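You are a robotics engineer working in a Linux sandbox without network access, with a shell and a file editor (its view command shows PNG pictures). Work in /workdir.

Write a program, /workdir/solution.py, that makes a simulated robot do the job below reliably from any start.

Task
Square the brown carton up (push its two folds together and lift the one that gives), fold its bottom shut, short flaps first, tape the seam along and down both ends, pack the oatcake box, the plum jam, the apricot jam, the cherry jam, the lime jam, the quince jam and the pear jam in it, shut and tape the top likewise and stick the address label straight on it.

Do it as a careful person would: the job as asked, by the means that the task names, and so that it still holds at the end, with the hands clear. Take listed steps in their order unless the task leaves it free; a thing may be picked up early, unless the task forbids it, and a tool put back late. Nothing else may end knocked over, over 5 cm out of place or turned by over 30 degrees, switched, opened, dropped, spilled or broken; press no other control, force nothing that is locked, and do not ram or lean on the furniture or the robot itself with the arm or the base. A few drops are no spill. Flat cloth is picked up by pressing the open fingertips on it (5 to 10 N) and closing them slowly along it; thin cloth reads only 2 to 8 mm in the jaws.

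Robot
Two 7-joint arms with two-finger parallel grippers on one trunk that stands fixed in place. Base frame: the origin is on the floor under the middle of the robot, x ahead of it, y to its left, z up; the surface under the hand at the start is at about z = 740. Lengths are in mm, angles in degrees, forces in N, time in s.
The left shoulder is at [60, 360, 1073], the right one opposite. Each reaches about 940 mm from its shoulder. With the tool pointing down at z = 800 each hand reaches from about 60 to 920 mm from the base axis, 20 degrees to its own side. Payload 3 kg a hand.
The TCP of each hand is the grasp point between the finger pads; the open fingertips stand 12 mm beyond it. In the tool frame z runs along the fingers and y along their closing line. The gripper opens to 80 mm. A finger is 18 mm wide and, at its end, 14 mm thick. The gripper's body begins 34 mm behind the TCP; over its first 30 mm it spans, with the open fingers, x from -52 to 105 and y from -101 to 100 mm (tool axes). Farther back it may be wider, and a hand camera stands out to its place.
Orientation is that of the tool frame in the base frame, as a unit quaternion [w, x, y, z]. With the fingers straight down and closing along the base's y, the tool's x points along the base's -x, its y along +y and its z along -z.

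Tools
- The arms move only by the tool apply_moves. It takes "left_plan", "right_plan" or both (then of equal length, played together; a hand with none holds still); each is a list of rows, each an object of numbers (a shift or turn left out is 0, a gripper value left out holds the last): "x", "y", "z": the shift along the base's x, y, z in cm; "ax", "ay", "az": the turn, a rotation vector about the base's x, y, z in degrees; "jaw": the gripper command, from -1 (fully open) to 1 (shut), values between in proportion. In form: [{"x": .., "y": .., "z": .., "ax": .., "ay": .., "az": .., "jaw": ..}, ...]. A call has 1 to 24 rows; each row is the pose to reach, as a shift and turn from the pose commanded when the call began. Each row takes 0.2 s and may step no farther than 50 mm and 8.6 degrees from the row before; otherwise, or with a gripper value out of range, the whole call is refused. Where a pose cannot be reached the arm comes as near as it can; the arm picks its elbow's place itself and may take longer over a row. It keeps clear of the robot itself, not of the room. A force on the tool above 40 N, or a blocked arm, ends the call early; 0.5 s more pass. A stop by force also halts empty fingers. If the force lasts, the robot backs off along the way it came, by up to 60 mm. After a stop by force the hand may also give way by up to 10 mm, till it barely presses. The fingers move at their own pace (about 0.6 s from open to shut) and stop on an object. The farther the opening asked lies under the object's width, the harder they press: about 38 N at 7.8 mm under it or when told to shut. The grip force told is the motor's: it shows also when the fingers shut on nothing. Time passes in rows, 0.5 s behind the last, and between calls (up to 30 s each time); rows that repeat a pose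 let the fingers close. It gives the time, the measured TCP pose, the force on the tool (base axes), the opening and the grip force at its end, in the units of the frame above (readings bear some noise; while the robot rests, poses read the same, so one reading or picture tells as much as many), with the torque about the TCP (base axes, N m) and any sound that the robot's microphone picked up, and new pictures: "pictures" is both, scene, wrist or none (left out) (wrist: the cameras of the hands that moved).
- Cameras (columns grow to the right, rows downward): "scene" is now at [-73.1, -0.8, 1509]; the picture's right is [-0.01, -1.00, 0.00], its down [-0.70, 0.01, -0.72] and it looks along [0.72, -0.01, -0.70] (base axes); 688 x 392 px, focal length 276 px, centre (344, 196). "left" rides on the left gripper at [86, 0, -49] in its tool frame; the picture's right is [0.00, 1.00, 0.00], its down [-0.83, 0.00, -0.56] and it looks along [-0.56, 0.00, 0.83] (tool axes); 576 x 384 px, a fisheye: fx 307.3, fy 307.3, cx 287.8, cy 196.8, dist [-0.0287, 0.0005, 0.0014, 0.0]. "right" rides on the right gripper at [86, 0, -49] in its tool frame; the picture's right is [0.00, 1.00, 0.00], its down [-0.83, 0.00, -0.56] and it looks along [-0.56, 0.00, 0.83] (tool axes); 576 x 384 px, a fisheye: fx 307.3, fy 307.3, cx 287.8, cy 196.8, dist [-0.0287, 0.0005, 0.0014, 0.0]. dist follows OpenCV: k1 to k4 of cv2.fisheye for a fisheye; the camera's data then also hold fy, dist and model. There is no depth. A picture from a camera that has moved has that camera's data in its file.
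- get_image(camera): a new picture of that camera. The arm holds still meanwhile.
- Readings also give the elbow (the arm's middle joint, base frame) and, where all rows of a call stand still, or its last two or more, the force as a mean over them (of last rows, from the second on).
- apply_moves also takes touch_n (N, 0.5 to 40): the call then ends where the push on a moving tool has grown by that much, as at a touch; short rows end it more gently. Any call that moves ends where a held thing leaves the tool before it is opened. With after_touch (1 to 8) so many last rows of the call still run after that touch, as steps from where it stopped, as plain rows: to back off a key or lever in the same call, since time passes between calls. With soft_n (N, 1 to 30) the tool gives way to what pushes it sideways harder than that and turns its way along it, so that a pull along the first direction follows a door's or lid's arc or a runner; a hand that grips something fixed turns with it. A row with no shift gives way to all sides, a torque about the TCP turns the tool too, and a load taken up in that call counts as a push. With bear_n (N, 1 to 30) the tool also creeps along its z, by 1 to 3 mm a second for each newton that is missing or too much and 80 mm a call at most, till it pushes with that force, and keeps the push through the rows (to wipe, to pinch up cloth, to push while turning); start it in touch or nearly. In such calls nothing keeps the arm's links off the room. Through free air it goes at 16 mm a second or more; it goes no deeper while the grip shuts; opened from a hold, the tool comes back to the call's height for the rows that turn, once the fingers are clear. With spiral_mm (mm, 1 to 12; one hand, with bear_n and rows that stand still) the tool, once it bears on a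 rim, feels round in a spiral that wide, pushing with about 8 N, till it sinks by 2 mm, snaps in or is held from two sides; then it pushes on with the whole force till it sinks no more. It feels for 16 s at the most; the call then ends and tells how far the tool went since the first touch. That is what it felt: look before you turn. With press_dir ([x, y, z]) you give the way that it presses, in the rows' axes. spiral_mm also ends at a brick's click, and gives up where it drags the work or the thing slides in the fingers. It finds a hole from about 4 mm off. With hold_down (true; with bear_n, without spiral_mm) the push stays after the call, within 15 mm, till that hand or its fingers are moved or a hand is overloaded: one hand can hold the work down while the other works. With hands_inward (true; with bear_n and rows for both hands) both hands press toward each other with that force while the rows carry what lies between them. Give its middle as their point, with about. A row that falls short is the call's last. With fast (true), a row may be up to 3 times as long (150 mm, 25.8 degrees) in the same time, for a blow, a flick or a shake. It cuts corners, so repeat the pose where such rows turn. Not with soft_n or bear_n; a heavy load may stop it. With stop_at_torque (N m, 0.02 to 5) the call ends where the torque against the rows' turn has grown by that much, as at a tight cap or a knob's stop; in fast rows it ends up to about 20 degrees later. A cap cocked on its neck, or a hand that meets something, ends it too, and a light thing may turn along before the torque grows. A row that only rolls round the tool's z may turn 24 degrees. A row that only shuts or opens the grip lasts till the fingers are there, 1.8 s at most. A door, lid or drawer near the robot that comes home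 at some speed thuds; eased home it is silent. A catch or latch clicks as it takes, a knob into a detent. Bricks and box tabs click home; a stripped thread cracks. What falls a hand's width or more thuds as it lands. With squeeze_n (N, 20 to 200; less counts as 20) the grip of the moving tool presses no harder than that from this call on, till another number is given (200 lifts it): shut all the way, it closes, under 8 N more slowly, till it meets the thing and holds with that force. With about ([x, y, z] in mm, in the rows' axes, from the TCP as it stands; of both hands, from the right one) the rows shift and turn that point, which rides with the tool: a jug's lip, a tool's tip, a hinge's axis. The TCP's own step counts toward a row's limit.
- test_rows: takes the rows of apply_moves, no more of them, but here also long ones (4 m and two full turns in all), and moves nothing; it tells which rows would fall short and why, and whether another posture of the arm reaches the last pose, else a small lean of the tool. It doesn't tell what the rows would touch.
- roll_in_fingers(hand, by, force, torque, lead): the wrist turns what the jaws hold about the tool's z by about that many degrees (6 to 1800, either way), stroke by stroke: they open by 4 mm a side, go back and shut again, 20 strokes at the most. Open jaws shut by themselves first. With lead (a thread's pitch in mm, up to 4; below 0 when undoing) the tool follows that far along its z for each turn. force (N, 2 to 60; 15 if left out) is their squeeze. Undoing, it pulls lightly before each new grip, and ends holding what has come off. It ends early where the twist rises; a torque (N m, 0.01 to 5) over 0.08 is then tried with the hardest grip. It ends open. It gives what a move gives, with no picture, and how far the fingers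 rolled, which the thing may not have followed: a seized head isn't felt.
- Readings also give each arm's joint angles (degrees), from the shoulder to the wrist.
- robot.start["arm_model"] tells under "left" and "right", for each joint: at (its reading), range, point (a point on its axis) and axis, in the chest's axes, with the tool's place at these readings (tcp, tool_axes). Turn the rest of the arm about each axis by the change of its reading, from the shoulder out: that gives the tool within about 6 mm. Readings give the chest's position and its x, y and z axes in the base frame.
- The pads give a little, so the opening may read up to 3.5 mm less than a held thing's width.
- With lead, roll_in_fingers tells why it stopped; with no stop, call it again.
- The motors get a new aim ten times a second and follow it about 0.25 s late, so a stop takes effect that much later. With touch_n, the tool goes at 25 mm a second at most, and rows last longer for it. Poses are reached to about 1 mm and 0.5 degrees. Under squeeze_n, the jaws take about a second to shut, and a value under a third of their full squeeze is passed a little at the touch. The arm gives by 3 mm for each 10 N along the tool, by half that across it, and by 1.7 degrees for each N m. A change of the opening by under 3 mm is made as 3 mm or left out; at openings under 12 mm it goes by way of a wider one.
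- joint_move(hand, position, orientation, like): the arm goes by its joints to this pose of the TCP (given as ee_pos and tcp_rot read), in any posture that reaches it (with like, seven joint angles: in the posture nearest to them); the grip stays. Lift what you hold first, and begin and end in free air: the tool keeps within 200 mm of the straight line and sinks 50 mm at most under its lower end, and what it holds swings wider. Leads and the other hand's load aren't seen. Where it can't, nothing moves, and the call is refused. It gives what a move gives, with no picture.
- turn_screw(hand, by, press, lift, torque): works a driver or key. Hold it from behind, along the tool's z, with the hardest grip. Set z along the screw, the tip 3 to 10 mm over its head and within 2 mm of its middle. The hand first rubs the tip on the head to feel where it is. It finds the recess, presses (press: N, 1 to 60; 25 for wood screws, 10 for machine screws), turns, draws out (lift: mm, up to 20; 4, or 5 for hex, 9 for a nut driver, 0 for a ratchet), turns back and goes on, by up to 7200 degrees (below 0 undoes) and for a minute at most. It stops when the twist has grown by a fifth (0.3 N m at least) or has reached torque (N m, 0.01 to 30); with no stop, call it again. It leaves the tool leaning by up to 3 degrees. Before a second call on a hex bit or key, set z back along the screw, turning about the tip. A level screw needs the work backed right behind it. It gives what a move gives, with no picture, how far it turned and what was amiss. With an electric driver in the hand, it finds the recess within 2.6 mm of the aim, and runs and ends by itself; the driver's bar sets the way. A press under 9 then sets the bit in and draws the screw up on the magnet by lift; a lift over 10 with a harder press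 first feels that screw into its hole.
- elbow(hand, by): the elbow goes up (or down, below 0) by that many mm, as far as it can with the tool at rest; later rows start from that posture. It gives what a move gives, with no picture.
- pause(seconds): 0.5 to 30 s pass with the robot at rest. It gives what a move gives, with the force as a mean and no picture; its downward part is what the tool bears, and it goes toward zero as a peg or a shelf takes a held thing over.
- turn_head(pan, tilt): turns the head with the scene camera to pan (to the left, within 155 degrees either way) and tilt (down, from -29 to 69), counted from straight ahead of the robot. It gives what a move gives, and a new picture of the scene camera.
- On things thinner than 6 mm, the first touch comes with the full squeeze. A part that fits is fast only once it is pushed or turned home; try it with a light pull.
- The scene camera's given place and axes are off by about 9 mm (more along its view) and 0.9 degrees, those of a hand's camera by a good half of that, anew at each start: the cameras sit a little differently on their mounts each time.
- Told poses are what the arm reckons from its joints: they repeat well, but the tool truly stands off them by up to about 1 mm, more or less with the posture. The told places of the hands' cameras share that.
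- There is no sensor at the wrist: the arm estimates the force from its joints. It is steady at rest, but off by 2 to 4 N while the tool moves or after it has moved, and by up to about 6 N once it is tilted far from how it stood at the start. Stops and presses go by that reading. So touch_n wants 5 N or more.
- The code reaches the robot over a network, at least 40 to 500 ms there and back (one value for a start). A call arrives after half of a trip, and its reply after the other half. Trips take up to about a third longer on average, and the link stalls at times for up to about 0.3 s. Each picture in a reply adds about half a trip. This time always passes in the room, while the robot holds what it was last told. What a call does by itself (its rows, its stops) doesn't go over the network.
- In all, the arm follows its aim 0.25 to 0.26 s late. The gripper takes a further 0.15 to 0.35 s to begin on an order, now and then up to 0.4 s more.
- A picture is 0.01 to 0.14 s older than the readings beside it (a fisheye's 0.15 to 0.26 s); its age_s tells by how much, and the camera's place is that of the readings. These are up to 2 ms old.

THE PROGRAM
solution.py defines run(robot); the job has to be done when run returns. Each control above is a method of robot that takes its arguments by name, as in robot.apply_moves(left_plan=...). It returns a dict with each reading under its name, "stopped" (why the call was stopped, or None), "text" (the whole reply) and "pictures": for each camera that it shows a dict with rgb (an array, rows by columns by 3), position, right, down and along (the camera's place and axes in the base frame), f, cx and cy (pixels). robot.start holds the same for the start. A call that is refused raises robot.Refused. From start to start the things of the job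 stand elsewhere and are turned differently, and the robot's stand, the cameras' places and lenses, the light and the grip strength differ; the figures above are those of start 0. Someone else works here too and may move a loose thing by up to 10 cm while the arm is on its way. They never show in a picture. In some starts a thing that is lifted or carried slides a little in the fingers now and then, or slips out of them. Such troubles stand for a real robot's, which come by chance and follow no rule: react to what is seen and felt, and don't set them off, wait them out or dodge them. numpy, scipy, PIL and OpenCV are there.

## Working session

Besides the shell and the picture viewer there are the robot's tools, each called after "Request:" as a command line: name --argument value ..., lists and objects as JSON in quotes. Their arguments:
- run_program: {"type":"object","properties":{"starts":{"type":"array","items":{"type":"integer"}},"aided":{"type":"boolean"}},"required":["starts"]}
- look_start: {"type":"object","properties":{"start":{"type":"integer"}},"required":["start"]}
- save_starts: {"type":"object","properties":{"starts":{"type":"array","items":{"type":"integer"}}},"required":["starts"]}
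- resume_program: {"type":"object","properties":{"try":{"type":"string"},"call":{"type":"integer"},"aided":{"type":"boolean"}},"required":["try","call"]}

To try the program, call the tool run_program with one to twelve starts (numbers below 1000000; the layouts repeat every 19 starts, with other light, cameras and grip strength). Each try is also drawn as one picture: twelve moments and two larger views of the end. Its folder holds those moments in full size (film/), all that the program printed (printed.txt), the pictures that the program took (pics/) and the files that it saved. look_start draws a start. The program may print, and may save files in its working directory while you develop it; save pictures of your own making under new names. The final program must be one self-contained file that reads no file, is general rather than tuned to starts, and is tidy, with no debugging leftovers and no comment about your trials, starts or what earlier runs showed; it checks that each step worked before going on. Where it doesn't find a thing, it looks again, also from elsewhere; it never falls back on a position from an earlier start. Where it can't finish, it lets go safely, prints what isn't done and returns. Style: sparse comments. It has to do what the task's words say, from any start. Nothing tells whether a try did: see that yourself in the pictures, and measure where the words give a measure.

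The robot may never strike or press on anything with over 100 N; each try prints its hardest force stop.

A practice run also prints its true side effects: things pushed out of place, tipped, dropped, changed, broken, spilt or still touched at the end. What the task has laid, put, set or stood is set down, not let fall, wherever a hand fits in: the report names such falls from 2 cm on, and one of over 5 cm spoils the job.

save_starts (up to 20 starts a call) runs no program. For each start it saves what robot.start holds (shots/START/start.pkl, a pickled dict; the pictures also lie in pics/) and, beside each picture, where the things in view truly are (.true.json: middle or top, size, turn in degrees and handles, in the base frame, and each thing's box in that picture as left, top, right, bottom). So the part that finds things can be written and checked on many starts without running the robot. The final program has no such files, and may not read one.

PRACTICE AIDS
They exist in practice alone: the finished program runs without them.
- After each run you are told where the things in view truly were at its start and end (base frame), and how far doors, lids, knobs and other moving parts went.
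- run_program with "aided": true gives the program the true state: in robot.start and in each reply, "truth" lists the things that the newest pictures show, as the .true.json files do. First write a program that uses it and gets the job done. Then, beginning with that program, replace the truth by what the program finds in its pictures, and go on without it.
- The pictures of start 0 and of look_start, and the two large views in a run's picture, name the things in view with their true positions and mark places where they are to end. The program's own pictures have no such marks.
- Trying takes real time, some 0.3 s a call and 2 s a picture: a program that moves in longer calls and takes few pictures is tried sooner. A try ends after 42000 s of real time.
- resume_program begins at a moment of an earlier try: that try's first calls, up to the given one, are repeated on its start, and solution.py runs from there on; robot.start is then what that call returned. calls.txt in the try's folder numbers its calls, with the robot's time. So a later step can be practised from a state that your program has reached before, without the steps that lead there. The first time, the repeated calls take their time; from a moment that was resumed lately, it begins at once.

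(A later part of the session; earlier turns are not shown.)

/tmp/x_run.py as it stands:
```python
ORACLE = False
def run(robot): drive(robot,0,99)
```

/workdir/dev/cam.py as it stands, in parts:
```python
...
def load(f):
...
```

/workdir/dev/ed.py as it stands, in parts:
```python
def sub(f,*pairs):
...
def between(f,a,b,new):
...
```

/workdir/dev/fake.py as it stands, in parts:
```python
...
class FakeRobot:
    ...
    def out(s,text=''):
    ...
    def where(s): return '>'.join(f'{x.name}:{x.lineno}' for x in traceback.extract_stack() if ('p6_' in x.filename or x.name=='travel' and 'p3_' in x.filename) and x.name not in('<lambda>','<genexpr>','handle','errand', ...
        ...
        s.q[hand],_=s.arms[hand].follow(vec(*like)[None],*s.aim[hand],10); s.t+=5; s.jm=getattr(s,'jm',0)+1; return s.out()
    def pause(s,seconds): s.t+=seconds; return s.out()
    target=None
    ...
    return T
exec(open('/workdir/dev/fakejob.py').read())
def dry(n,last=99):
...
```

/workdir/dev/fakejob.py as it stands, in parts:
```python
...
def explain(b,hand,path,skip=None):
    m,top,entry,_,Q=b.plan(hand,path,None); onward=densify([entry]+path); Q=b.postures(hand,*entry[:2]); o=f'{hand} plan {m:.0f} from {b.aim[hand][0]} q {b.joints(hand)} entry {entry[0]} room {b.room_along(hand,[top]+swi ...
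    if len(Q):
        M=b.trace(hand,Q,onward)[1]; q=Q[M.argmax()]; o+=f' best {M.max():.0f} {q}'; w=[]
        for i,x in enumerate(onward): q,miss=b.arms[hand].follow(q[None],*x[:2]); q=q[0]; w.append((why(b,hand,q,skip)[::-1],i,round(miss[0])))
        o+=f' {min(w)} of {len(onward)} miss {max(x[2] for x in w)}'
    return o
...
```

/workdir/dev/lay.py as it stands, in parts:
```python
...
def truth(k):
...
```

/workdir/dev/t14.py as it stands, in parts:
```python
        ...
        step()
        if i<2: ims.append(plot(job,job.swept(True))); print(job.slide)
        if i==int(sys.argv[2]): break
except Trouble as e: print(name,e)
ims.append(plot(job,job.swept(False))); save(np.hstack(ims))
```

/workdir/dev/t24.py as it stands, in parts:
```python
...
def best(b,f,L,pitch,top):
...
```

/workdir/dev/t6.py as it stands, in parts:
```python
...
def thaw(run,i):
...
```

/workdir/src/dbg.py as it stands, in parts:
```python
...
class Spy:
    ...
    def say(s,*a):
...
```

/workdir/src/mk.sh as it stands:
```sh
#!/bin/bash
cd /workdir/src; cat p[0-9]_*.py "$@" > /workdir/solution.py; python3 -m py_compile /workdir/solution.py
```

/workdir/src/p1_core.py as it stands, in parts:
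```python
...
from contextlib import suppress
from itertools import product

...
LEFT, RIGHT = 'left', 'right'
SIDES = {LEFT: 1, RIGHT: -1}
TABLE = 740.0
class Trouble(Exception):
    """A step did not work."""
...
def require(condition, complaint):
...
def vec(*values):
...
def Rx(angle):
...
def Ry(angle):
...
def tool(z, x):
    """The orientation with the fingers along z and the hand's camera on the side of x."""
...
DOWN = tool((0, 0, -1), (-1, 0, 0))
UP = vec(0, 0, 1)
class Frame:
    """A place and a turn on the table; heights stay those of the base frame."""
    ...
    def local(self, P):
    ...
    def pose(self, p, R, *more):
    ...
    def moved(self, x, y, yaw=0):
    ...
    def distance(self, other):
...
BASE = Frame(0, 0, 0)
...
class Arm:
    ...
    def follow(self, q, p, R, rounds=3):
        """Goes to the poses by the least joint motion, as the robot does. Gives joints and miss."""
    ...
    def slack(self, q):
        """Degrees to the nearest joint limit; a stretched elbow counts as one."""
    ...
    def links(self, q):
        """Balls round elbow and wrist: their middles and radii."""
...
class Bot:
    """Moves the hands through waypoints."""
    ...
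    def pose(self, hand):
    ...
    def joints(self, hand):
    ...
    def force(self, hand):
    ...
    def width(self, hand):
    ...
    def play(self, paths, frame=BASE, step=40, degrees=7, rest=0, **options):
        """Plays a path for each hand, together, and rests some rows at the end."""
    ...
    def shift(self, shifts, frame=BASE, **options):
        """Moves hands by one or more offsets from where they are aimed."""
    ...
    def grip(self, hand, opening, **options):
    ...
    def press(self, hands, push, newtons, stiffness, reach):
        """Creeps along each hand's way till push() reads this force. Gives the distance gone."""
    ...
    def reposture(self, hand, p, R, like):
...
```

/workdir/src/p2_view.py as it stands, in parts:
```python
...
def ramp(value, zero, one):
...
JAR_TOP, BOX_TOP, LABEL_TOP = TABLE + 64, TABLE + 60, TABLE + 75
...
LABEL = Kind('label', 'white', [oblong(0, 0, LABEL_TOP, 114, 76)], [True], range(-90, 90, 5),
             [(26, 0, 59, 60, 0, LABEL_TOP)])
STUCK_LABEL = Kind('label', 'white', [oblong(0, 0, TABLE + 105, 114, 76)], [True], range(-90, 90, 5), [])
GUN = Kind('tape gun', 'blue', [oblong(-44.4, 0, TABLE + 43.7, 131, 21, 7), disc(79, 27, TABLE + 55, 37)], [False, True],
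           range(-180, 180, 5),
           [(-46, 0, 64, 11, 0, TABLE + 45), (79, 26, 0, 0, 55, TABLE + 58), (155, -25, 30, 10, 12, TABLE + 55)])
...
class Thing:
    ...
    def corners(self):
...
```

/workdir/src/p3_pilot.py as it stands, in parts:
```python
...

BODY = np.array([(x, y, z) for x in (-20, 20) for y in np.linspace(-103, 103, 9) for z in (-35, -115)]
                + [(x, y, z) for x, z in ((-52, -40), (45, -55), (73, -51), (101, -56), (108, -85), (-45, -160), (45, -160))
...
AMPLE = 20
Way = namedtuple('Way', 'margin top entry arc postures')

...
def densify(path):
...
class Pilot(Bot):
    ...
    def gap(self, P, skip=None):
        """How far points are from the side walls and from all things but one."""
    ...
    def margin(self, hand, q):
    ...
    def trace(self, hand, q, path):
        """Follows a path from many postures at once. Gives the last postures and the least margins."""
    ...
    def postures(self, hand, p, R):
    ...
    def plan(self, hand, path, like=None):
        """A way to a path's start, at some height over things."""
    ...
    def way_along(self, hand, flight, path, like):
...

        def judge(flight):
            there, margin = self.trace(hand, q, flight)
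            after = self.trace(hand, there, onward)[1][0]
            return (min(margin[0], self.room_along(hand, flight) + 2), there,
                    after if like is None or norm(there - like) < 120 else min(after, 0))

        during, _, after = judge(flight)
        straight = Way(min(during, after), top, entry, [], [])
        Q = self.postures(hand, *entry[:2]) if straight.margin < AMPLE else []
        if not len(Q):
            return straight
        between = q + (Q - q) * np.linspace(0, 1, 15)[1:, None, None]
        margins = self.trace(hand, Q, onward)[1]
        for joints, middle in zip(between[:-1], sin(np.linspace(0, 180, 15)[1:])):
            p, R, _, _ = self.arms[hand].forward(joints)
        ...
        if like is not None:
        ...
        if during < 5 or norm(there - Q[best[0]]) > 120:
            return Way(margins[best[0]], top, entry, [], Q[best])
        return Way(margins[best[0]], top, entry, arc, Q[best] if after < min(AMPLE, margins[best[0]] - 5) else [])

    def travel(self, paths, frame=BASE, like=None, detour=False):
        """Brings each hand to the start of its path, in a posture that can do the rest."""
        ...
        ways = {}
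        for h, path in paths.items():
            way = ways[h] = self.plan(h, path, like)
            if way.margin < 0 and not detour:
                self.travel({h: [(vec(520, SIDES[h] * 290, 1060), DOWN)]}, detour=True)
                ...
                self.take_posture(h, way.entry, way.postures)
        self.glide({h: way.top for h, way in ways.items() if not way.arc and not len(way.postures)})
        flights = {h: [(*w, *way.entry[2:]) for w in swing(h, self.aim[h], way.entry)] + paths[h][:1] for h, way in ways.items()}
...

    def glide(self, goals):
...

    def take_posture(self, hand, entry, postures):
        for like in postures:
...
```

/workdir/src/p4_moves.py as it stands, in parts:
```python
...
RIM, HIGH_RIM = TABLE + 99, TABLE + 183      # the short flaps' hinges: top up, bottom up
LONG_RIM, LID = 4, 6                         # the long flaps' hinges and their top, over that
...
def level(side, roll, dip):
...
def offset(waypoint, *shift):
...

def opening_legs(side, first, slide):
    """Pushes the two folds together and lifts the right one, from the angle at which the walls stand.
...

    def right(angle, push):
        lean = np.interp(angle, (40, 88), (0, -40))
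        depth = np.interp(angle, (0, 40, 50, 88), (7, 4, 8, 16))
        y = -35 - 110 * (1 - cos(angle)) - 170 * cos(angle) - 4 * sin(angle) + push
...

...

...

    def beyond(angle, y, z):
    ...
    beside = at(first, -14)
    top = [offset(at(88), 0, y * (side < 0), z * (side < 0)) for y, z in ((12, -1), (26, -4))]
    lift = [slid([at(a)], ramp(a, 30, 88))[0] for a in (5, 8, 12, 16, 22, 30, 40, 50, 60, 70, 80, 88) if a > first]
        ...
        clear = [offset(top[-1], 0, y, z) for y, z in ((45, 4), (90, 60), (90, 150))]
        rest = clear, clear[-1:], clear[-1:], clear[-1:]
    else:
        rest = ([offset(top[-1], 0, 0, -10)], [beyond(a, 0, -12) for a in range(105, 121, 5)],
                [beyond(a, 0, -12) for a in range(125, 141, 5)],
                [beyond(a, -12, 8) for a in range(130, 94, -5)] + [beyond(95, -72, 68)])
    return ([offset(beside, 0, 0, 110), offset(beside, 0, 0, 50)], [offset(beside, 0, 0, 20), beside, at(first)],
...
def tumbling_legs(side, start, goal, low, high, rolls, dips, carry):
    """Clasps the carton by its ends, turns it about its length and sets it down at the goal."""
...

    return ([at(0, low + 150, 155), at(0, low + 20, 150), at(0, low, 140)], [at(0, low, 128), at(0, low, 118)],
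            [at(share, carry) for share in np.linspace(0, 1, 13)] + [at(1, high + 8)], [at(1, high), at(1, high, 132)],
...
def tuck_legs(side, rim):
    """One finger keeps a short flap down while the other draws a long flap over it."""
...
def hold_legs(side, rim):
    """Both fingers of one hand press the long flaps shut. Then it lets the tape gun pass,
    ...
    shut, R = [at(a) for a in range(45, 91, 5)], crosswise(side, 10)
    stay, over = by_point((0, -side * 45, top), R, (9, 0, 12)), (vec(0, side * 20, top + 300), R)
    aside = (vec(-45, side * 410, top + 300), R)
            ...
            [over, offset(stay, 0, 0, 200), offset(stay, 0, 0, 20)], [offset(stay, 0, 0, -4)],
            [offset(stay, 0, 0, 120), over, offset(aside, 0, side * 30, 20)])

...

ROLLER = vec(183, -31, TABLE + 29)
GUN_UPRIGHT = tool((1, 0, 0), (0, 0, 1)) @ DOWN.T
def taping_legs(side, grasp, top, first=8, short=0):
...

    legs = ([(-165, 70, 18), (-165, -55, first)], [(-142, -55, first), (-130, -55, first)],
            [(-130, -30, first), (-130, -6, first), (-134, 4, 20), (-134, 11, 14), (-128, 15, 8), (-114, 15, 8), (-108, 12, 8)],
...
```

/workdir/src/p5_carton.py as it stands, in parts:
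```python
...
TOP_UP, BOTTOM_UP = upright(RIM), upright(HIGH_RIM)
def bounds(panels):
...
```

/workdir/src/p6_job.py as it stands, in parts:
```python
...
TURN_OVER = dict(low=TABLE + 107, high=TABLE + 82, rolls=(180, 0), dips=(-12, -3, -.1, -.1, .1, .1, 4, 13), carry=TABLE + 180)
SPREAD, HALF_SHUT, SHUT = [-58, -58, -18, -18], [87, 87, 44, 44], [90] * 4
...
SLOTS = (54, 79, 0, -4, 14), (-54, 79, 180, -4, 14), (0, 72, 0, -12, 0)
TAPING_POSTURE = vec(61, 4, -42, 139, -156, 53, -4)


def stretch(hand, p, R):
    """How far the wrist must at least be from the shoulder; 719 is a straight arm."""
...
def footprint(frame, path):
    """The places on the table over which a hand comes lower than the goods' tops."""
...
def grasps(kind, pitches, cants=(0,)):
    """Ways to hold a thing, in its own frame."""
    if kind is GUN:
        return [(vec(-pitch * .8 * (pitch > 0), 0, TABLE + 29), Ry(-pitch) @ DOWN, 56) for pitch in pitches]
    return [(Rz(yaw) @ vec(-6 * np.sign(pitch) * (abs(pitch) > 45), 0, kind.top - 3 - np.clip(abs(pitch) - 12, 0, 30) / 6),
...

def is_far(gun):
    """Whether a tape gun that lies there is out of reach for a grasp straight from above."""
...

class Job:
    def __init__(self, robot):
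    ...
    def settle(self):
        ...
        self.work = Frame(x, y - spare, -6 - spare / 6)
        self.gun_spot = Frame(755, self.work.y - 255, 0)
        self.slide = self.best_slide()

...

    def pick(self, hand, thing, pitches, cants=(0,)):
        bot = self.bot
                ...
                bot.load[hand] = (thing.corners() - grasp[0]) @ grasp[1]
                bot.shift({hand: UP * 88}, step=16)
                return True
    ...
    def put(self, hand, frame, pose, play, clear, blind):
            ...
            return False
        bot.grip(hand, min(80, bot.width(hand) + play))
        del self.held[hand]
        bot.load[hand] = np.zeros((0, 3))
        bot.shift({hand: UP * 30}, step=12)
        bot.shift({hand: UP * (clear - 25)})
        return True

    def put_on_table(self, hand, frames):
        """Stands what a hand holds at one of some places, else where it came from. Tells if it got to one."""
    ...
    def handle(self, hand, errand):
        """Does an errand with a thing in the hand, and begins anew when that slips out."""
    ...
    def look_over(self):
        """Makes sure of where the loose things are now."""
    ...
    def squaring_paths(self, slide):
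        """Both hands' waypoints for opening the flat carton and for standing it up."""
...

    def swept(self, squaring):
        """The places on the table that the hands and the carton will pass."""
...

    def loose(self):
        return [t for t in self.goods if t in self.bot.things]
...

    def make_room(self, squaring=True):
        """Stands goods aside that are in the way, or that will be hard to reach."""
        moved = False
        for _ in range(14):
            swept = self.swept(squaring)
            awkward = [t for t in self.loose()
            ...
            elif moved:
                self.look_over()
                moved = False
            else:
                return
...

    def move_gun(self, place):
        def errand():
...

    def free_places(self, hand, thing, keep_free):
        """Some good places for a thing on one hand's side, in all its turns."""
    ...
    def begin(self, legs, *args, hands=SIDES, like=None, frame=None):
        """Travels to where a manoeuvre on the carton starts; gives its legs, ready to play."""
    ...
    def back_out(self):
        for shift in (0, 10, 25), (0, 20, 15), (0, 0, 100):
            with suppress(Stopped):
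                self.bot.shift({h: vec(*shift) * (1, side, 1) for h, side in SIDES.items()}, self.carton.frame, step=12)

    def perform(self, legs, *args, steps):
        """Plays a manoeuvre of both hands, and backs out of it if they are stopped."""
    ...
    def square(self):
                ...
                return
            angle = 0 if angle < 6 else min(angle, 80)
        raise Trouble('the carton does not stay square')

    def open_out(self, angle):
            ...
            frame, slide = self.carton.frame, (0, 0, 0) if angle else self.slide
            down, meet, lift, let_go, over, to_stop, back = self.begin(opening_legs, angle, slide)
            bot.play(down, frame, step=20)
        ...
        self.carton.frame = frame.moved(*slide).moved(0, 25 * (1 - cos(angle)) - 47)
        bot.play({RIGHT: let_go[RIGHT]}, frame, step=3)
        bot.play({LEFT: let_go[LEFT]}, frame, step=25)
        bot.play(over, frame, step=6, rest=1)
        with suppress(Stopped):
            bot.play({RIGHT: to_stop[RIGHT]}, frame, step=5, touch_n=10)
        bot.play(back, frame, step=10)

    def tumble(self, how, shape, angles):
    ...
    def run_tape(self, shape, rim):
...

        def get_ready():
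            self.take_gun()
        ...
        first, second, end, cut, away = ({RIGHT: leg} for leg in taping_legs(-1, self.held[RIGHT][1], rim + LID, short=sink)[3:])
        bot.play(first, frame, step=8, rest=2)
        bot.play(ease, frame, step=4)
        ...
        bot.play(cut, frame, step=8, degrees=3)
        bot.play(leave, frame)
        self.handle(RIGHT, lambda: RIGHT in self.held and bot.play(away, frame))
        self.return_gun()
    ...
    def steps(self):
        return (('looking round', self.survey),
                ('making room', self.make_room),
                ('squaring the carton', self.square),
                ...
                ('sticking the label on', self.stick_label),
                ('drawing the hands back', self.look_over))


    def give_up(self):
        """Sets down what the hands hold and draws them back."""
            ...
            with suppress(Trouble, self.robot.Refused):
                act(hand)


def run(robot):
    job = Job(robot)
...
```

View /workdir/v/a.png

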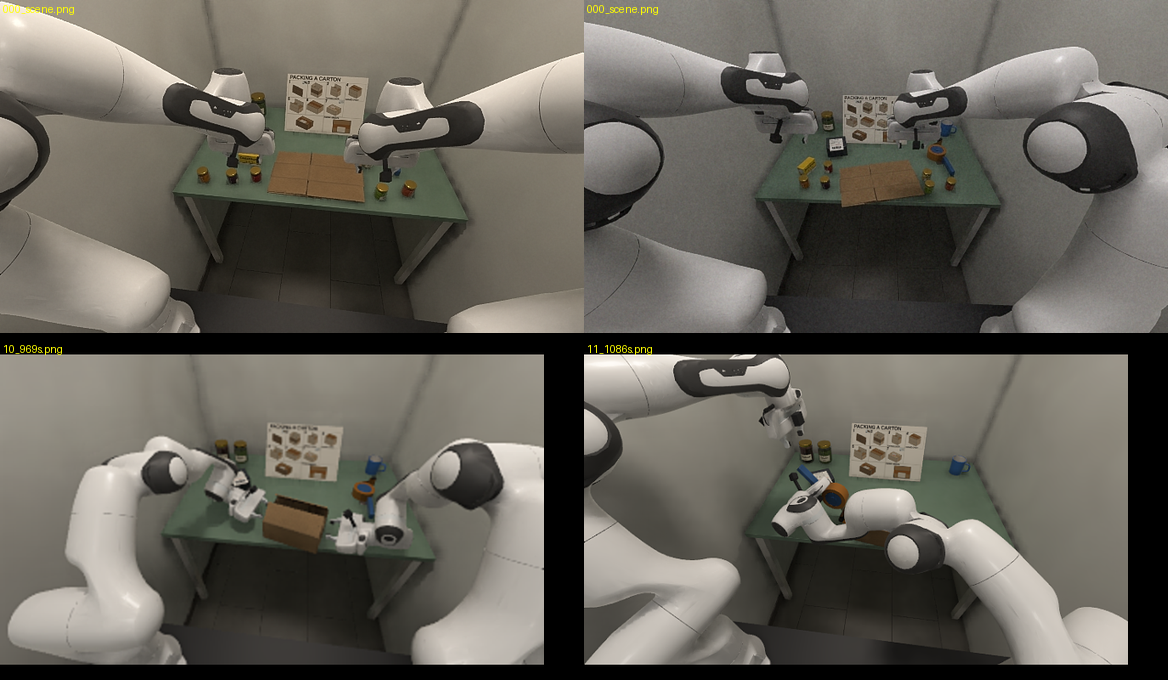

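```bash
cd /workdir/dev; cat > t30.py <<'P'
from t6 import *
def why(b,hand,q,skip=None):
    P,r=b.arms[hand].links(q[None]); o={'slack%d'%np.minimum(q-b.arms[hand].low,b.arms[hand].high-q).argmin():3*b.arms[hand].slack(q[None])[0],'trunk':np.hypot(P[0,:,0],P[0,:,1]).min()-190,'table':(P[0,:,2]-TABLE-r).min(),'wall':((b.half_width+15-abs(b.table.local(P)[0,:,1]))-r).min()}
    for t in [t for t in b.things if t is not skip]: g=t.gap(P)[0]-r; o[t.name+str(g.argmin())]=g.min()
    k=min(o,key=o.get); return k,round(o[k])
def log(run): return {r['n']:r for r in map(json.loads,open(f'/workdir/runs/{run}/log.jsonl')) if r['call']!='say'}
if __name__=='__main__':
    job=thaw('075_start7',10); b=job.bot; L=log('075_start7'); f=job.work
    legs=hold_legs(1,RIM)
    for n,leg in ((455,legs[4]),(459,legs[6])):
        b.state=L[n]; q=b.joints(LEFT)[None]
        for w in densify([b.pose(LEFT)]+[f.pose(*w) for w in leg]):
            q,m=b.arms[LEFT].follow(q,*w[:2]); print(n,w[0],q[0],why(b,LEFT,q[0]))
    print(why(b,LEFT,vec(*L[460]['left_joint angles'])))
    job=thaw('075_start15',5); b=job.bot; f=job.work; print(f.x,f.y,f.yaw)
    path=densify([f.pose(*w) for w in sum(hold_legs(1,HIGH_RIM),[])]); job.carton.blocks=bounds(BOTTOM_UP(HALF_SHUT))
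    Q=b.postures(LEFT,*path[0][:2]); M=b.trace(LEFT,Q,path)[1]; q=Q[M.argmax()][None]
    for w in path:
        q,m=b.arms[LEFT].follow(q,*w[:2])
        if why(b,LEFT,q[0])[1]<15: print(f.local(w[0]),q[0],why(b,LEFT,q[0]),m)
P
python3 t30.py; python3 lg.py 075_start15 183 206 | cut -c1-200
```

```text
455 [ 646.9  384.  1144.8] [ -18.2    6.4   13.5   99.5    8.3   77.  -106.7] ('wall', 72)
455 [ 643.6  335.2 1144.8] [ -15.6    5.3   15.7  101.1    8.6   75.7 -102.2] ('wall', 105)
455 [ 640.3  286.4 1144.8] [-13.    5.   17.8 101.8   8.7  74.6 -97.6] ('wall', 114)
455 [ 637.   237.6 1144.9] [-10.3   5.4  20.1 101.5   8.4  73.7 -92.7] ('wall', 123)
455 [ 633.7  188.7 1144.9] [ -7.4   6.7  22.3 100.3   7.8  72.9 -87.6] ('wall', 131)
455 [ 630.4  139.9 1144.9] [ -4.4   8.8  24.4  98.1   6.6  72.4 -82.3] ('trunk', 134)
455 [ 627.1   91.1 1145. ] [ -1.1  11.7  26.3  94.9   4.8  72.2 -76.9] ('trunk', 132)
455 [ 623.8   42.3 1145. ] [  2.6  15.4  27.8  90.5   2.4  72.5 -71.5] ('trunk', 130)
455 [ 620.5   -6.5 1145. ] [  6.8  20.   29.   84.9  -0.4  73.4 -66.1] ('trunk', 128)
455 [ 616.3  -30.1 1116.1] [  8.8  22.2  29.2  86.2  -1.7  69.8 -63.9] ('trunk', 128)
455 [ 612.1  -53.6 1087.3] [ 11.   24.9  29.2  86.8  -3.3  66.5 -61.6] ('trunk', 127)
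455 [ 607.9  -77.2 1058.4] [ 13.3  28.1  29.   86.7  -4.9  63.5 -59.4] ('trunk', 126)
455 [ 607.9  -77.2 1013.4] [ 13.5  30.2  28.3  90.3  -5.8  58.  -59.3] ('trunk', 132)
455 [607.9 -77.2 968.4] [ 14.   33.   27.5  92.8  -7.1  52.9 -59.2] ('trunk', 138)
455 [607.9 -77.2 923.4] [ 14.7  36.4  26.4  94.3  -8.5  48.1 -58.9] ('trunk', 144)
455 [607.9 -77.2 878.4] [ 15.6  40.4  25.1  94.8  -9.9  43.7 -58.6] ('flat carton4', 101)
459 [607.8 -79.1 857.8] [ -5.   56.2  52.6  92.  -43.3  50.7 -40.5] ('flat carton4', 79)
459 [607.8 -78.5 898. ] [ -6.7  53.   55.4  92.4 -41.   53.8 -41.3] ('flat carton4', 119)
459 [607.8 -77.8 938.2] [ -8.2  50.1  58.1  91.9 -38.6  57.2 -42.2] ('wall', 135)
459 [607.9 -77.2 978.4] [ -9.4  47.4  60.7  90.6 -36.3  60.9 -43.1] ('wall', 132)
459 [ 611.   -59.5 1020. ] [-13.   44.1  63.8  90.5 -33.6  64.5 -45.1] ('wall', 120)
459 [ 614.2  -41.8 1061.7] [-16.3  41.1  66.6  89.4 -31.   68.4 -47.2] ('wall', 112)
459 [ 617.4  -24.2 1103.3] [-19.   38.5  69.1  87.2 -28.6  72.8 -49.4] ('wall', 106)
459 [ 620.5   -6.5 1145. ] [-21.1  36.4  71.1  83.8 -26.5  77.7 -51.4] ('wall', 103)
459 [ 623.8   40.3 1147.2] [-30.3  33.4  74.6  89.1 -24.1  76.5 -55.4] ('wall', 82)
459 [ 627.2   87.1 1149.4] [-39.2  31.1  78.1  93.2 -22.1  76.  -59.7] ('wall', 67)
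459 [ 630.5  133.9 1151.7] [-47.7  29.6  81.5  96.2 -20.5  75.9 -64.1] ('wall', 55)
459 [ 633.8  180.8 1153.9] [-55.6  28.7  84.5  98.2 -19.6  76.4 -68.5] ('wall', 42)
459 [ 637.1  227.6 1156.1] [-62.4  28.7  86.9  99.2 -19.4  77.3 -72.7] ('wall', 25)
459 [ 640.4  274.4 1158.3] [-67.9  29.2  88.3  99.3 -19.8  78.6 -76.7] ('wall', 10)
459 [ 643.7  321.2 1160.6] [-72.   30.2  88.6  98.5 -20.6  80.2 -80.6] ('wall', -4)
459 [ 647.1  368.  1162.8] [-74.8  31.4  88.   96.8 -21.6  82.1 -84.4] ('wall', -17)
459 [ 650.4  414.8 1165. ] [-76.3  32.9  86.4  94.1 -22.9  84.2 -88.3] ('wall', -28)
('wall', 8)
671.9999999999998 -59.19999999999986 -10.166666666666668
[   0.   20. 1229.] [ 25.8  44.5  12.3  30.4   0.5 101.2 -65.7] ('slack3', -5) [5.]
[   0.    -3.9 1200.1] [ 27.7  46.6  12.3  31.    0.1  98.8 -64.3] ('slack3', -3) [0.1]
[   0.   20. 1229.] [ 25.7  44.2  12.3  31.    0.5 101.  -65.7] ('slack3', -3) [5.2]
183 apply pick:1242>glide:750>play:237 l[716 187 1098]F[0 0 2]w80 r[850 -360 841]F[1 2 0]w55 
184 pause errand:1403>pick:1243>look:1137 l[716 187 1098]F[0 0 2]w80 r[850 -360 841]F[0 2 0]w55 
185 get_i errand:1403>pick:1243>look:1138  
185 refind tape gun True moved 0.9 err [-1.6 -1.7 -0.6]
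186 apply errand:1403>pick:1251>play:237 l[716 187 1098]F[0 3 0]w80 r[850 -360 798]F[-1 1 0]w55 
187 apply pick:1252>feel:273>play:237 l[716 187 1098]F[0 3 0]w80 r[850 -360 768]F[1 0 1]w55 
188 apply pick:1252>grip:267>play:237 l[716 187 1098]F[0 3 0]w80 r[850 -360 767]F[0 1 1]w22 
189 apply pick:1258>shift:263>play:237 l[716 187 1098]F[0 2 -1]w80 r[849 -359 855]F[1 1 -4]w22 
190 apply put:1267>travel:741>play:237 l[717 187 1097]F[0 1 0]w80 r[740 -316 954]F[1 0 -4]w22 
191 joint travel:743>take_posture:755>reposture:291 l[716 187 1097]F[-1 2 0]w80 r[740 -315 957]F[0 0 -4]w22 
192 apply put:1267>travel:746>play:237 l[716 187 1098]F[-1 1 0]w80 r[741 -314 858]F[0 2 -4]w22 
193 apply put:1270>feel:273>play:237 l[716 187 1098]F[0 -1 0]w80 r[741 -314 769]F[0 1 -2]w22 row 19 (right hand): changed by as much as was asked
194 apply put:1274>grip:267>play:237 l[716 187 1098]F[0 -1 0]w80 r[741 -314 769]F[-1 1 1]w36 
195 apply put:1277>shift:263>play:237 l[716 187 1098]F[0 -2 0]w80 r[741 -314 799]F[0 2 0]w36 
196 apply put:1278>shift:263>play:237 l[716 187 1098]F[0 0 2]w80 r[741 -314 861]F[-1 2 -1]w36 
197 apply pick:1241>travel:741>play:237 l[716 187 1098]F[-2 0 0]w80 r[755 -314 1033]F[-2 1 1]w36 
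198 joint travel:743>take_posture:755>reposture:291 l[716 187 1098]F[-1 0 -1]w80 r[755 -314 1035]F[-1 1 0]w36 
199 apply pick:1241>travel:746>play:237 l[716 187 1098]F[-1 0 0]w80 r[756 -314 813]F[0 0 0]w56 
200 pause take_gun:1414>pick:1243>look:1137 l[716 187 1098]F[-1 0 0]w80 r[756 -314 813]F[0 1 1]w56 
201 get_i take_gun:1414>pick:1243>look:1138  
201 refind tape gun True moved 4.3 err [-0.7 -0.5  0.2]
202 apply take_gun:1414>pick:1251>play:237 l[716 187 1098]F[0 -1 -1]w80 r[759 -314 799]F[-1 2 1]w56 
203 apply pick:1252>feel:273>play:237 l[716 187 1098]F[0 -1 -1]w80 r[759 -314 768]F[-1 1 0]w56 
204 apply pick:1252>grip:267>play:237 l[716 187 1098]F[0 -1 -1]w80 r[759 -314 768]F[-1 2 1]w22 
205 apply pick:1258>shift:263>play:237 l[716 187 1097]F[0 0 -1]w80 r[759 -315 856]F[0 1 -4]w22 
206 apply travel:737>travel:746>play:237 l[520 291 1059]F[1 0 0]w80 r[759 -315 856]F[0 1 -4]w22 
206 FAIL <lambda>:1691>tape:1557>run_tape:1577>handle:1297>get_ready:1568>begin:1456>travel:739>require:30 Trouble('no safe way for the arm')
```

```bash
cd /workdir; python3 dev/lg.py 075_start4 'REFUSED|FAIL|leant|limit|THINGS|STEP 11' | cut -c1-330; python3 dev/lg.py 072_start0 'REFUSED|FAIL|leant|limit|THINGS|STEP 11' | cut -c1-330; python3 - <<'P'
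import json
for run in ('075_start4','072_start0','075_start2','075_start10'):
  print(run)
  for l in open(f'/workdir/runs/{run}/log.jsonl'):
    r=json.loads(l)
    if r['tag'].startswith('stick') and r['call'] in('apply_moves','joint_move') and 'travel' in r['where'] and 'inspect' not in r['where']: print(r['n'], r['call'][:5],r['where'][-60:],[round(x) for x in r['left_ee_pos']],[round(x) for x in r['left_joint angles']])
P
```

```text
20 THINGS [('oatca', 758, 283, 12), ('label', 825, 400, 6), ('tape ', 810, -377, 14), ('flat ', 722, 35, 1), ('quinc', 611, -327, 0), ('plum ', 640, 407, 0), ('cherr', 609, 544, 0), ('lime ', 585, -193, 0), ('apric', 552, 383, 0), ('pear ', 787, -192, 0)] table 530 38 -0.0 597.5
446 STEP 11 sticking the label on wall 1381
458 REFUSED joint_move it found no way there; nothing moved
458 REFUSED joint_move it found no way there; nothing moved
458 REFUSED joint_move it found no way there; nothing moved
458 REFUSED joint_move it found no way there; nothing moved
458 REFUSED joint_move it found no way there; nothing moved
458 FAIL stick_label:1662>begin:1456>travel:743>take_posture:758 Trouble('the arm cannot take the posture it needs')
15 THINGS [('oatca', 718, 250, 57), ('label', 844, 295, 0), ('tape ', 794, -395, 10), ('flat ', 720, -16, 1), ('lime ', 598, -341, 0), ('quinc', 592, -466, 0), ('cherr', 625, 433, 0), ('plum ', 765, 368, 0), ('apric', 562, 235, 0), ('pear ', 689, -287, 0)] table 524 -14 -0.6 600.7253849356654
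22 REFUSED joint_move it found no way there; nothing moved
22 REFUSED joint_move it found no way there; nothing moved
395 STEP 11 sticking the label on wall 1230
405 travel:740>take_posture:752>reposture:291 the left forearm leant on something, up to 55 N / stopped (left hand): the arm was blocked (forearm on something outside)
405 FAIL stick_label:1651>begin:1449>travel:740>take_posture:752>reposture:294>check_stop:259 Stopped('stopped (left hand): the arm was blocked (forearm on something outside)')
075_start4
447 apply stick_label:1660>peel_label:1643>travel:741>play:237 [731, 390, 905] [-14, 31, 6, 105, -131, 1, 37]
448 apply stick_label:1660>peel_label:1643>travel:746>play:237 [730, 390, 905] [-14, 31, 6, 105, -131, 1, 37]
458 apply stick_label:1662>begin:1456>travel:741>play:237 [746, 391, 965] [13, 30, -28, 102, -110, -14, 27]
072_start0
396 apply stick_label:1649>peel_label:1632>travel:743>play:237 [748, 296, 905] [25, 34, -25, 120, -23, -19, -56]
404 apply stick_label:1651>begin:1449>travel:738>play:237 [765, 296, 965] [20, 28, -20, 118, -27, -10, -56]
405 joint el:1651>begin:1449>travel:740>take_posture:752>reposture:291 [666, 284, 1146] [84, -24, -76, 128, 9, 23, -139]
075_start2
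505 apply stick_label:1660>peel_label:1643>travel:746>play:237 [748, 292, 905] [24, 34, -24, 120, -25, -19, -55]
515 apply stick_label:1662>begin:1456>travel:741>play:237 [742, 134, 975] [-16, 32, 37, 104, -14, 28, -117]
516 apply stick_label:1662>begin:1456>travel:741>play:237 [658, -37, 1026] [-27, 52, 68, 96, -5, 44, -162]
517 joint el:1662>begin:1456>travel:743>take_posture:755>reposture:291 [659, -35, 1025] [-6, 33, 38, 95, 31, 49, -184]
518 apply stick_label:1662>begin:1456>travel:746>play:237 [658, -37, 995] [-6, 36, 38, 96, 31, 46, -185]
528 apply stick_label:1672>travel:746>play:237 [673, 10, 886] [20, 40, 12, 88, -10, 52, -63]
075_start10
526 apply stick_label:1660>peel_label:1643>travel:741>play:237 [750, 294, 905] [-11, 33, 11, 103, -118, 3, 23]
527 apply stick_label:1660>peel_label:1643>travel:746>play:237 [750, 295, 905] [-11, 33, 11, 103, -118, 3, 23]
537 apply stick_label:1662>begin:1456>travel:741>play:237 [660, -30, 995] [-31, 67, 76, 96, -27, 46, -152]
538 joint el:1662>begin:1456>travel:743>take_posture:755>reposture:291 [660, -30, 995] [-8, 36, 41, 96, 29, 46, -185]
539 apply stick_label:1662>begin:1456>travel:746>play:237 [660, -31, 995] [-8, 36, 41, 96, 29, 46, -185]
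549 apply stick_label:1672>travel:746>play:237 [666, 0, 886] [19, 40, 15, 88, -12, 53, -62]
```

```bash
cd /workdir/dev; cp -r ../src ../src_075; cat > e.py <<'P'
from ed import *
sub('p2_view.py',"""             [(26, 0, 59, 60, 0, LABEL_TOP)])""","""             [(26, 0, 59, 60, 0, LABEL_TOP), (0, 0, 57, 38, 0, LABEL_TOP)])""")
between('p3_pilot.py',"BODY = np.array(","AMPLE","""BODY = np.array([(i * x, y, z) for x, half, z in ((20, 103, -35), (30, 96, -78), (24, 103, -112))
                 for i in (-1, 1) for y in np.linspace(-half, half, 7)]
                + [(x, y, z) for x, z in ((-52, -40), (45, -55), (73, -51), (101, -56), (108, -85), (-45, -160), (45, -160))
                   for y in (-24, 0, 24)] + [(-35, -72, -128), (-72, -35, -128), (-52, -52, -150)])
""")
sub('p3_pilot.py',"'margin top entry arc postures'","'margin plain top entry arc postures'",
"straight = Way(min(during, after), top, entry, [], [])","straight = Way(min(during, after), min(during, after), top, entry, [], [])",
"return Way(margins[best[0]], top, entry, [], Q[best])","return straight._replace(margin=margins[best[0]], postures=Q[best])",
"return Way(margins[best[0]], top, entry, arc, Q[best] if","return Way(margins[best[0]], after, top, entry, arc, Q[best] if",
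"""else along an arc or by the joints into a better posture.\"\"\"""","""else along an arc or by the joints into a better posture. Plain is the margin without the joints' move.\"\"\"""")
between('p3_pilot.py',"            way = ways[h] = self.plan(h, path, like)\n            if way.margin < 0","        self.glide({h: way.top","""            way = self.plan(h, path, like)
            if way.margin < 0 or not self.change_posture(h, way):
                if not detour:
                    self.travel({h: [(vec(520, SIDES[h] * 290, 1060), DOWN)]}, detour=True)
                    way = self.plan(h, path, like)
                require(way.margin > min(0, self.margin(h, self.joints(h)[None])[0]) - 5 and self.change_posture(h, way),
                        'no safe way for the arm')
            ways[h] = way
""")
between('p3_pilot.py',"    def take_posture",None,"""    def change_posture(self, hand, way):
        if way.arc or len(way.postures):
            self.play({hand: way.arc or [way.top]})
        for like in way.postures:
            with suppress(self.robot.Refused):
                self.reposture(hand, *way.entry[:2], like)
                return True
        return not len(way.postures) or way.plain > 3

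    def mind_elbow(self, hand, path, frame):
        \"\"\"Raises the elbow if it would swing into the room along a path.\"\"\"
        if self.trace(hand, self.joints(hand)[None], densify([self.aim[hand]] + [frame.pose(*w) for w in path]))[1][0] < AMPLE:
            self.state = self.robot.elbow(hand=hand, by=80)


""")
sub('p4_moves.py',"(7, 4, 8, 16))","(7, 4, 8, 10))",
"((12, -1), (26, -4))","((12, 0), (26, -2))",
"""        rest = clear, clear[-1:], clear[-1:], clear[-1:]
""","""        rest = clear, clear[-1:], clear[-1:], clear[-1:]
""",
"""        rest = ([offset(top[-1], 0, 0, -10)], [beyond(a, 0, -12) for a in range(105, 121, 5)],
                [beyond(a, 0, -12) for a in range(125, 141, 5)],
                [beyond(a, -12, 8) for a in range(130, 94, -5)] + [beyond(95, -72, 68)])""",
"""        rest = (top[-1:], [beyond(a, 0, -sunk - 8 * ramp(a, 102, 120)) for a in range(105, 121, 5)],
                [beyond(a, 0, -sunk - 8) for a in range(125, 141, 5)],
                [beyond(a, -14, 4) for a in range(130, 94, -5)] + [beyond(95, -74, 64)])""",
"def opening_legs(side, first, slide):","def opening_legs(side, first, slide, sunk=10):",
"""    return ([at(0, low + 150, 155), at(0, low + 20, 150), at(0, low, 140)], [at(0, low, 128), at(0, low, 118)],""",
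"""    return ([at(0, low + 150, 155), at(0, low + 80, 152)], [at(0, low + 20, 150), at(0, low, 140)],
            [at(0, low, 128), at(0, low, 118)],""",
"(vec(0, side * 20, top + 300), R)","(vec(-35, side * 45, top + 290), R)",
"[offset(stay, 0, 0, 120), over, offset(aside, 0, side * 30, 20)])","[offset(stay, 0, 0, 120), over], [offset(aside, 0, side * 30, 20)])")
between('p4_moves.py',"ROLLER = vec(","    legs = ([(-165",'''ROLLER = vec(183, -31, 0)
GUN_UPRIGHT = tool((1, 0, 0), (0, 0, 1)) @ DOWN.T
GUN_HOLD = Ry(8) @ DOWN
GUN_HANGS = vec(570, -20, 1220), GUN_UPRIGHT @ GUN_HOLD


def trimming_legs(side):
    """The tape gun sags in the fingers as it is lifted. The other hand pushes its head back till it hangs plumb."""
    legs = [(140, 190), (140, 30)], [(44, 30)], [(64, 30), (64, 220)]
    return [[(GUN_HANGS[0] + (x, side * y, -135), level(side, 0, 12), 0) for x, y in leg] for leg in legs]


def taping_legs(side, top, first=8, short=0):
    """Rolls tape up the right wall, along the seam and down the left wall, and cuts it.
    The gun leans along each push, since the fingers bear little twist."""
    def at(y, z, lean):
        G = Rx(lean) @ GUN_UPRIGHT
        return vec(0, y, top + z) + G @ (vec(short, 0, 0) - ROLLER), G @ GUN_HOLD

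''')
sub('p4_moves.py',"    legs = ([(-165, 70, 18), (-165, -55, first)],","    legs = ([(-165, 100, 8), (-165, 70, 18)], [(-165, -55, first)],")
sub('p6_job.py',"(vec(-pitch * .8 * (pitch > 0), 0, TABLE + 29)","(vec(-80 * (pitch == BY_TAIL), 0, TABLE + 29)",
"TAPING_POSTURE = vec(61, 4, -42, 139, -156, 53, -4)\n","TAPING_POSTURE = vec(61, 4, -42, 139, -156, 53, -4)\nBY_NECK, BY_TAIL = 14, 28                    # the hand's pitch on the tape gun, to carry it and to drag it\n",
"        self.gun_spot = Frame(755, self.work.y - 255, 0)\n","",
"def pick(self, hand, thing, pitches, cants=(0,)):","def pick(self, hand, thing, pitches, cants=(0,), lift=88):",
"bot.shift({hand: UP * 88}, step=16)","bot.shift({hand: UP * lift}, step=16)",
"""        bot.grip(hand, min(80, bot.width(hand) + play))
        del self.held[hand]
        bot.load[hand] = np.zeros((0, 3))
        bot.shift({hand: UP * 30}, step=12)
        bot.shift({hand: UP * (clear - 25)})
        return True
""","""        self.let_go(hand, play, clear)
        return True

    def let_go(self, hand, play, clear):
        bot = self.bot
        bot.grip(hand, min(80, bot.width(hand) + play))
        del self.held[hand]
        bot.load[hand] = np.zeros((0, 3))
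        bot.shift({hand: UP * 30}, step=12)
        bot.shift({hand: UP * (clear - 25)})
""",
"""    def make_room(self, squaring=True):
        \"\"\"Stands goods aside that are in the way, or that will be hard to reach.\"\"\"""","""    def make_room(self, *areas):
        \"\"\"Stands goods aside that are in the way, there or later, or that will be hard to reach.\"\"\"""",
"swept = self.swept(squaring)","swept = np.concatenate([self.swept(), *areas])",
"""            self.look_over()
            self.make_room()
""","""            self.look_over()
            self.make_room(self.squaring_area())
""",
"('making room', self.make_room)","('making room', lambda: self.make_room(self.squaring_area()))",
"""            angle = 0 if angle < 6 else min(angle, 80)
""","""            angle = 0 if angle < 6 else min(angle, 80)
            self.make_room(*(footprint(self.carton.frame, sum(opening_legs(side, angle, (0, 0, 0)), [])) for side in SIDES.values()))
""",
"""        bot.play({RIGHT: let_go[RIGHT]}, frame, step=3)
        bot.play({LEFT: let_go[LEFT]}, frame, step=25)
        bot.play(over, frame, step=6, rest=1)
        with suppress(Stopped):
            bot.play({RIGHT: to_stop[RIGHT]}, frame, step=5, touch_n=10)
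        bot.play(back, frame, step=10)
""","""        sunk = bot.press({RIGHT: -UP}, lambda: bot.force(RIGHT)[2], 9, 2, 12)
        over, to_stop, back = ({RIGHT: leg} for leg in opening_legs(-1, angle, slide, sunk)[4:])
        bot.play({LEFT: let_go[LEFT]}, frame, step=25)
        bot.play(over, frame, step=6, rest=1)
        with suppress(Stopped):
            bot.play(to_stop, frame, step=5, touch_n=10)
        bot.play(back, frame, step=10)
""",
"down, meet, lift, let_go, over, to_stop, back = self.begin","down, meet, lift, let_go, *_ = self.begin",
"""            with suppress(Stopped):
                near, meet, carry, release, away = self.begin(lambda side: tumbling_legs(side, frame, self.work, **how), frame=BASE)
                bot.play(near, step=30)
""","""            legs = partial(tumbling_legs, start=frame, goal=self.work, **how)
            self.make_room(*(footprint(BASE, sum(legs(side), [])) for side in SIDES.values()))
            with suppress(Stopped):
                over, near, meet, carry, release, away = self.begin(legs, frame=BASE)
                bot.play(over, step=30)
                bot.play(near, step=10)
""")
sub('p1_core.py',"from itertools import product","from functools import partial\nfrom itertools import product")
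between('p6_job.py',"def is_far(gun):","class Job:",'''def within_reach(gun):
    """Where a tape gun that lies there has to be drawn, along its handle, before it can be lifted."""
    places = [gun.moved(-d, 0) for d in range(0, 150, 10)]
    return min(places, key=lambda place: max(703, stretch(RIGHT, *place.pose(*grasps(GUN, [BY_NECK])[0])[:2])))


''')
between('p6_job.py',"    def swept(self, squaring):","    def loose(self):",'''    def squaring_area(self):
        P = [footprint(BASE, path) for path in self.squaring_paths(self.slide).values()]
        for frame, half in (self.carton.frame, 215), (self.carton.frame.moved(*self.slide).moved(0, -47), 130):
            P += [[frame.at(x, y, TABLE) for x in np.linspace(-136, 136, 9) for y in np.linspace(-half, half, 9)]]
        return np.concatenate(P)

    def swept(self):
        """The places on the table that the hands and the standing carton will pass."""
        near = within_reach(self.gun.frame)
        P = [[self.work.at(x, y, TABLE) for x in np.linspace(-95, 95, 6) for y in np.linspace(-130, 130, 8)],
             footprint(near, grasps(GUN, [BY_NECK]))]
        if near.distance(self.gun.frame):
            P += [footprint(place, grasps(GUN, [BY_TAIL])) for place in (near, self.gun.frame)]
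        for side in SIDES.values():
            P += [footprint(self.work, sum(tuck_legs(side, RIM), [])),
                  footprint(BASE, sum(tumbling_legs(side, self.work, self.work, **TURN_OVER), []))]
        return np.concatenate(P)

''')
between('p6_job.py',"    def move_gun(self, place):","    def free_places",'''    def drag_gun(self, goal):
        """Slides the tape gun by its tail to a place that depends on where it lies."""
        require(self.pick(RIGHT, self.gun, [BY_TAIL], lift=0), 'the tape gun is out of reach')
        self.gun_home = self.gun_home or self.gun.frame
        place = goal(self.gun.frame)
        self.bot.play({RIGHT: [self.held[RIGHT][1][:2]]}, place, step=10)
        self.let_go(RIGHT, 14, 88)
        self.gun.frame = place
        self.bot.things.append(self.gun)

    def take_gun(self):
        for _ in range(3):
            self.make_room()
            if within_reach(self.gun.frame).distance(self.gun.frame):
                self.handle(RIGHT, lambda: self.drag_gun(within_reach))
            if self.pick(RIGHT, self.gun, [BY_NECK]):
                self.gun_home = self.gun_home or self.gun.frame
                return
        raise Trouble('the tape gun is out of reach')

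    def return_gun(self):
        def errand():
            if RIGHT not in self.held:
                self.take_gun()
            self.put_on_table(RIGHT, [within_reach(self.gun_home)])

        self.handle(RIGHT, errand)
        if self.gun.frame.distance(self.gun_home) > 32:
            self.handle(RIGHT, lambda: self.drag_gun(lambda _: self.gun_home))

''')
between('p6_job.py',"        def get_ready():","        bot.play(first, frame, step=8, rest=2)",'''        def path(lean):
            return [GUN_HANGS] + [frame.pose(*w) for w in sum(taping_legs(-1, rim + LID, lean), [])]

        def get_ready():
            self.take_gun()
            behind, push, off = self.begin(trimming_legs, hands=[LEFT], frame=BASE)
            lean = next((lean for lean in (36, 30, 24) if bot.plan(RIGHT, path(lean), TAPING_POSTURE).margin > 10), 18)
            bot.travel({RIGHT: path(lean)}, like=TAPING_POSTURE)
            bot.play(behind, step=25)
            bot.play(push, step=8, rest=2)
            bot.play(off, step=25)
            bot.load[RIGHT] = (self.gun.corners() - self.held[RIGHT][1][0]) @ GUN_HOLD
            legs = [{RIGHT: leg} for leg in taping_legs(-1, rim + LID, lean)]
            bot.play(legs[0], frame, step=25)
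            return legs[1:4]

        down, meet, up = self.handle(RIGHT, get_ready)
        near, shut, ease, aside, back, stay, rise, leave = self.begin(hold_legs, rim, hands=[LEFT])
        bot.play(near, frame)
        bot.play(shut, frame, rest=2)
        self.carton.blocks = bounds(shape(SHUT))
        bot.play(down, frame, step=25, rest=2)
        tare = bot.force(RIGHT)[2]
        bot.play(meet, frame, step=4, rest=2)
        bot.play(up, frame, step=5, degrees=3, rest=2)
        sink = bot.press({RIGHT: -UP}, lambda: bot.force(RIGHT)[2] - tare, 9, 5.6, 5)
        first, second, end, cut, away = ({RIGHT: leg} for leg in taping_legs(-1, rim + LID, short=sink)[4:])
''')
sub('p6_job.py',"""        bot.play(leave, frame)
""","""        bot.play(rise, frame)
        bot.mind_elbow(LEFT, leave[LEFT], frame)
        bot.play(leave, frame)
""","""                act(hand)


def run""","""                act(hand)


def run""","""self.look_over))


    def give_up""","""self.look_over))

    def give_up""")
P
python3 e.py; python3 - <<'P'
import re
s=open('fakejob.py').read()
s=s.replace("m,top,entry,_,Q=b.plan","m,_,top,entry,_,Q=b.plan")
open('fakejob.py','w').write(s)
s=open('fake.py').read()
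s=s.replace("    def pause(s,seconds)","    def elbow(s,hand,by): s.warn.append('elbow '+s.where()); return s.out()\n    def pause(s,seconds)")
open('fake.py','w').write(s)
s=open('t14.py').read().replace("job.swept(True)","np.r_[job.swept(),job.squaring_area()]").replace("job.swept(False)","job.swept()")
open('t14.py','w').write(s)
P
time OMP_NUM_THREADS=1 python3 fake.py 2>&1 | cut -c1-260
```

```text
0: t=1048 calls=377 jm=9 moved=6 
1: t=1010 calls=366 jm=4 moved=6 near oatcake box 3 left make_room:304>stand_aside:294>pick:167
2: t=1060 calls=385 jm=8 moved=7 elbow tape:487>run_tape:532
3: t=1012 calls=368 jm=5 moved=6 
4: t=1057 calls=380 jm=10 moved=6 
5: t=15 calls=5 jm=1 moved=0 FAIL looking round survey:17>travel:46 no safe way for the arm
      left plan 33 from [ 367.2  512.1 1040. ] q [-42.3 -34.2  12.  155.   16.   62.6  60.6] entry [ 367.2  512.1 1040. ] room 303 n=44 best 56 [-32.6 -33.6   2.6 155.3  10.3  61.4  65.4] ((56, 'slack3'), 0, 0) of 2 miss 0
      right plan -1426 from [ 520. -290. 1060.] q [ 20.6 -13.6 -11.4 135.1  -3.1  58.3  11.1] entry [ 683.8  206.6 1040. ] room 78 n=0
6: t=1011 calls=367 jm=5 moved=6 
7: t=1083 calls=395 jm=6 moved=8 elbow tape:487>run_tape:532
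8: t=1102 calls=396 jm=13 moved=7 CHOOSE oatcake box room-11 stretch664 left plan 28 from [ 656.9  222.4 1033.8] q [ -5.1  13.6  15.7 107.5  12.   59.9 -96.2] entry [715. 450. 842.] room 26 n=61 best 95 [ -36.4   42.1   32.2  100.   -29.5   46.6 -176.2] ((95, 
    CHOOSE oatcake box room-11 stretch664 left plan 28 from [ 656.9  222.4 1033.8] q [ -5.1  13.6  15.7 107.5  12.   59.9 -96.2] entry [715. 450. 842.] room 26 n=113 best 142 [ -3.4  36.6  -4.9 101.3   4.3  42.3 -16.5] ((142, 'apricot jam4'), 2, 0) of 4 miss 0
9: t=1022 calls=368 jm=5 moved=6 
10: t=1066 calls=381 jm=9 moved=6 
11: t=154 calls=64 jm=1 moved=5 FAIL making room <lambda>:628>make_room:305>_req:3 the pear jam is out of reach
12: t=1035 calls=373 jm=8 moved=6 
13: t=1083 calls=392 jm=10 moved=7 
14: t=1022 calls=373 jm=8 moved=6 
15: t=1101 calls=396 jm=11 moved=7 
16: t=1026 calls=374 jm=7 moved=6 elbow tape:487>run_tape:532
17: t=1023 calls=370 jm=6 moved=6 
18: t=1074 calls=389 jm=11 moved=7 
real	4m31.434s
user	7m32.727s
sys	0m1.083s
```

```bash
cd /workdir/dev; OMP_NUM_THREADS=1 python3 t14.py 11 1 | cut -c1-200; cat > /tmp/x_trim.py <<'P'
def gun_in_hand(job,tag):
    r=job.robot; r.pause(seconds=.5); r.get_image(camera=RIGHT); t=r.truth[RIGHT].get('blue tape gun')
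    p,R=job.bot.pose(RIGHT)
    if t:
        c,h=(vec(*t['centre'])-p)@R,(vec(*t['handles'][0])-p)@R
        r.say('GUN',tag,'centre',c,'handle',h,'pitch %.1f'%np.degrees(np.arctan2((c-h)[2],-(c-h)[0])),'tz %.2f'%R[2,2],job.bot.force(RIGHT),job.bot.force(LEFT))
    else: r.say('GUN',tag,'unseen')
_play=Bot.play
def play(s,paths,frame=BASE,**o):
    _play(s,paths,frame,**o)
    f=traceback.extract_stack()[-2]
    if JOB and s.width(RIGHT)<30 and f.name in('get_ready','run_tape','<lambda>'):
        gun_in_hand(JOB[0],f.line[:24])
        if 'push' in f.line or 'behind' in f.line: s.robot.get_image(camera=LEFT)
Bot.play=play
JOB=[]
_thaw=thaw
def thaw(d,r): JOB.append(_thaw(d,r)); return JOB[0]
P
cd ../src; EXTRA=/tmp/x_trim.py ./go.sh 0 5 5 075_start14
```

```text
(-35, -90, np.float64(2.862405226111747))
oatcake box 666 417 -> 612 435 18 [(660, 615), (612, 435)]
cherry jam 787 362 -> 732 459 108 [(804, 435), (804, 399), (708, 615), (756, 627), (672, 627), (780, 459), (624, 615), (732, 459), (828, 459)]
lime jam 650 -210 -> 612 -404 36 [(624, -440), (612, -404), (792, -212)]
quince jam 644 -322 -> 792 -212 12 [(792, -212)]
pear jam 732 -204 -> 732 -204 0 []
making room the oatcake box is out of reachresume at call 183
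```

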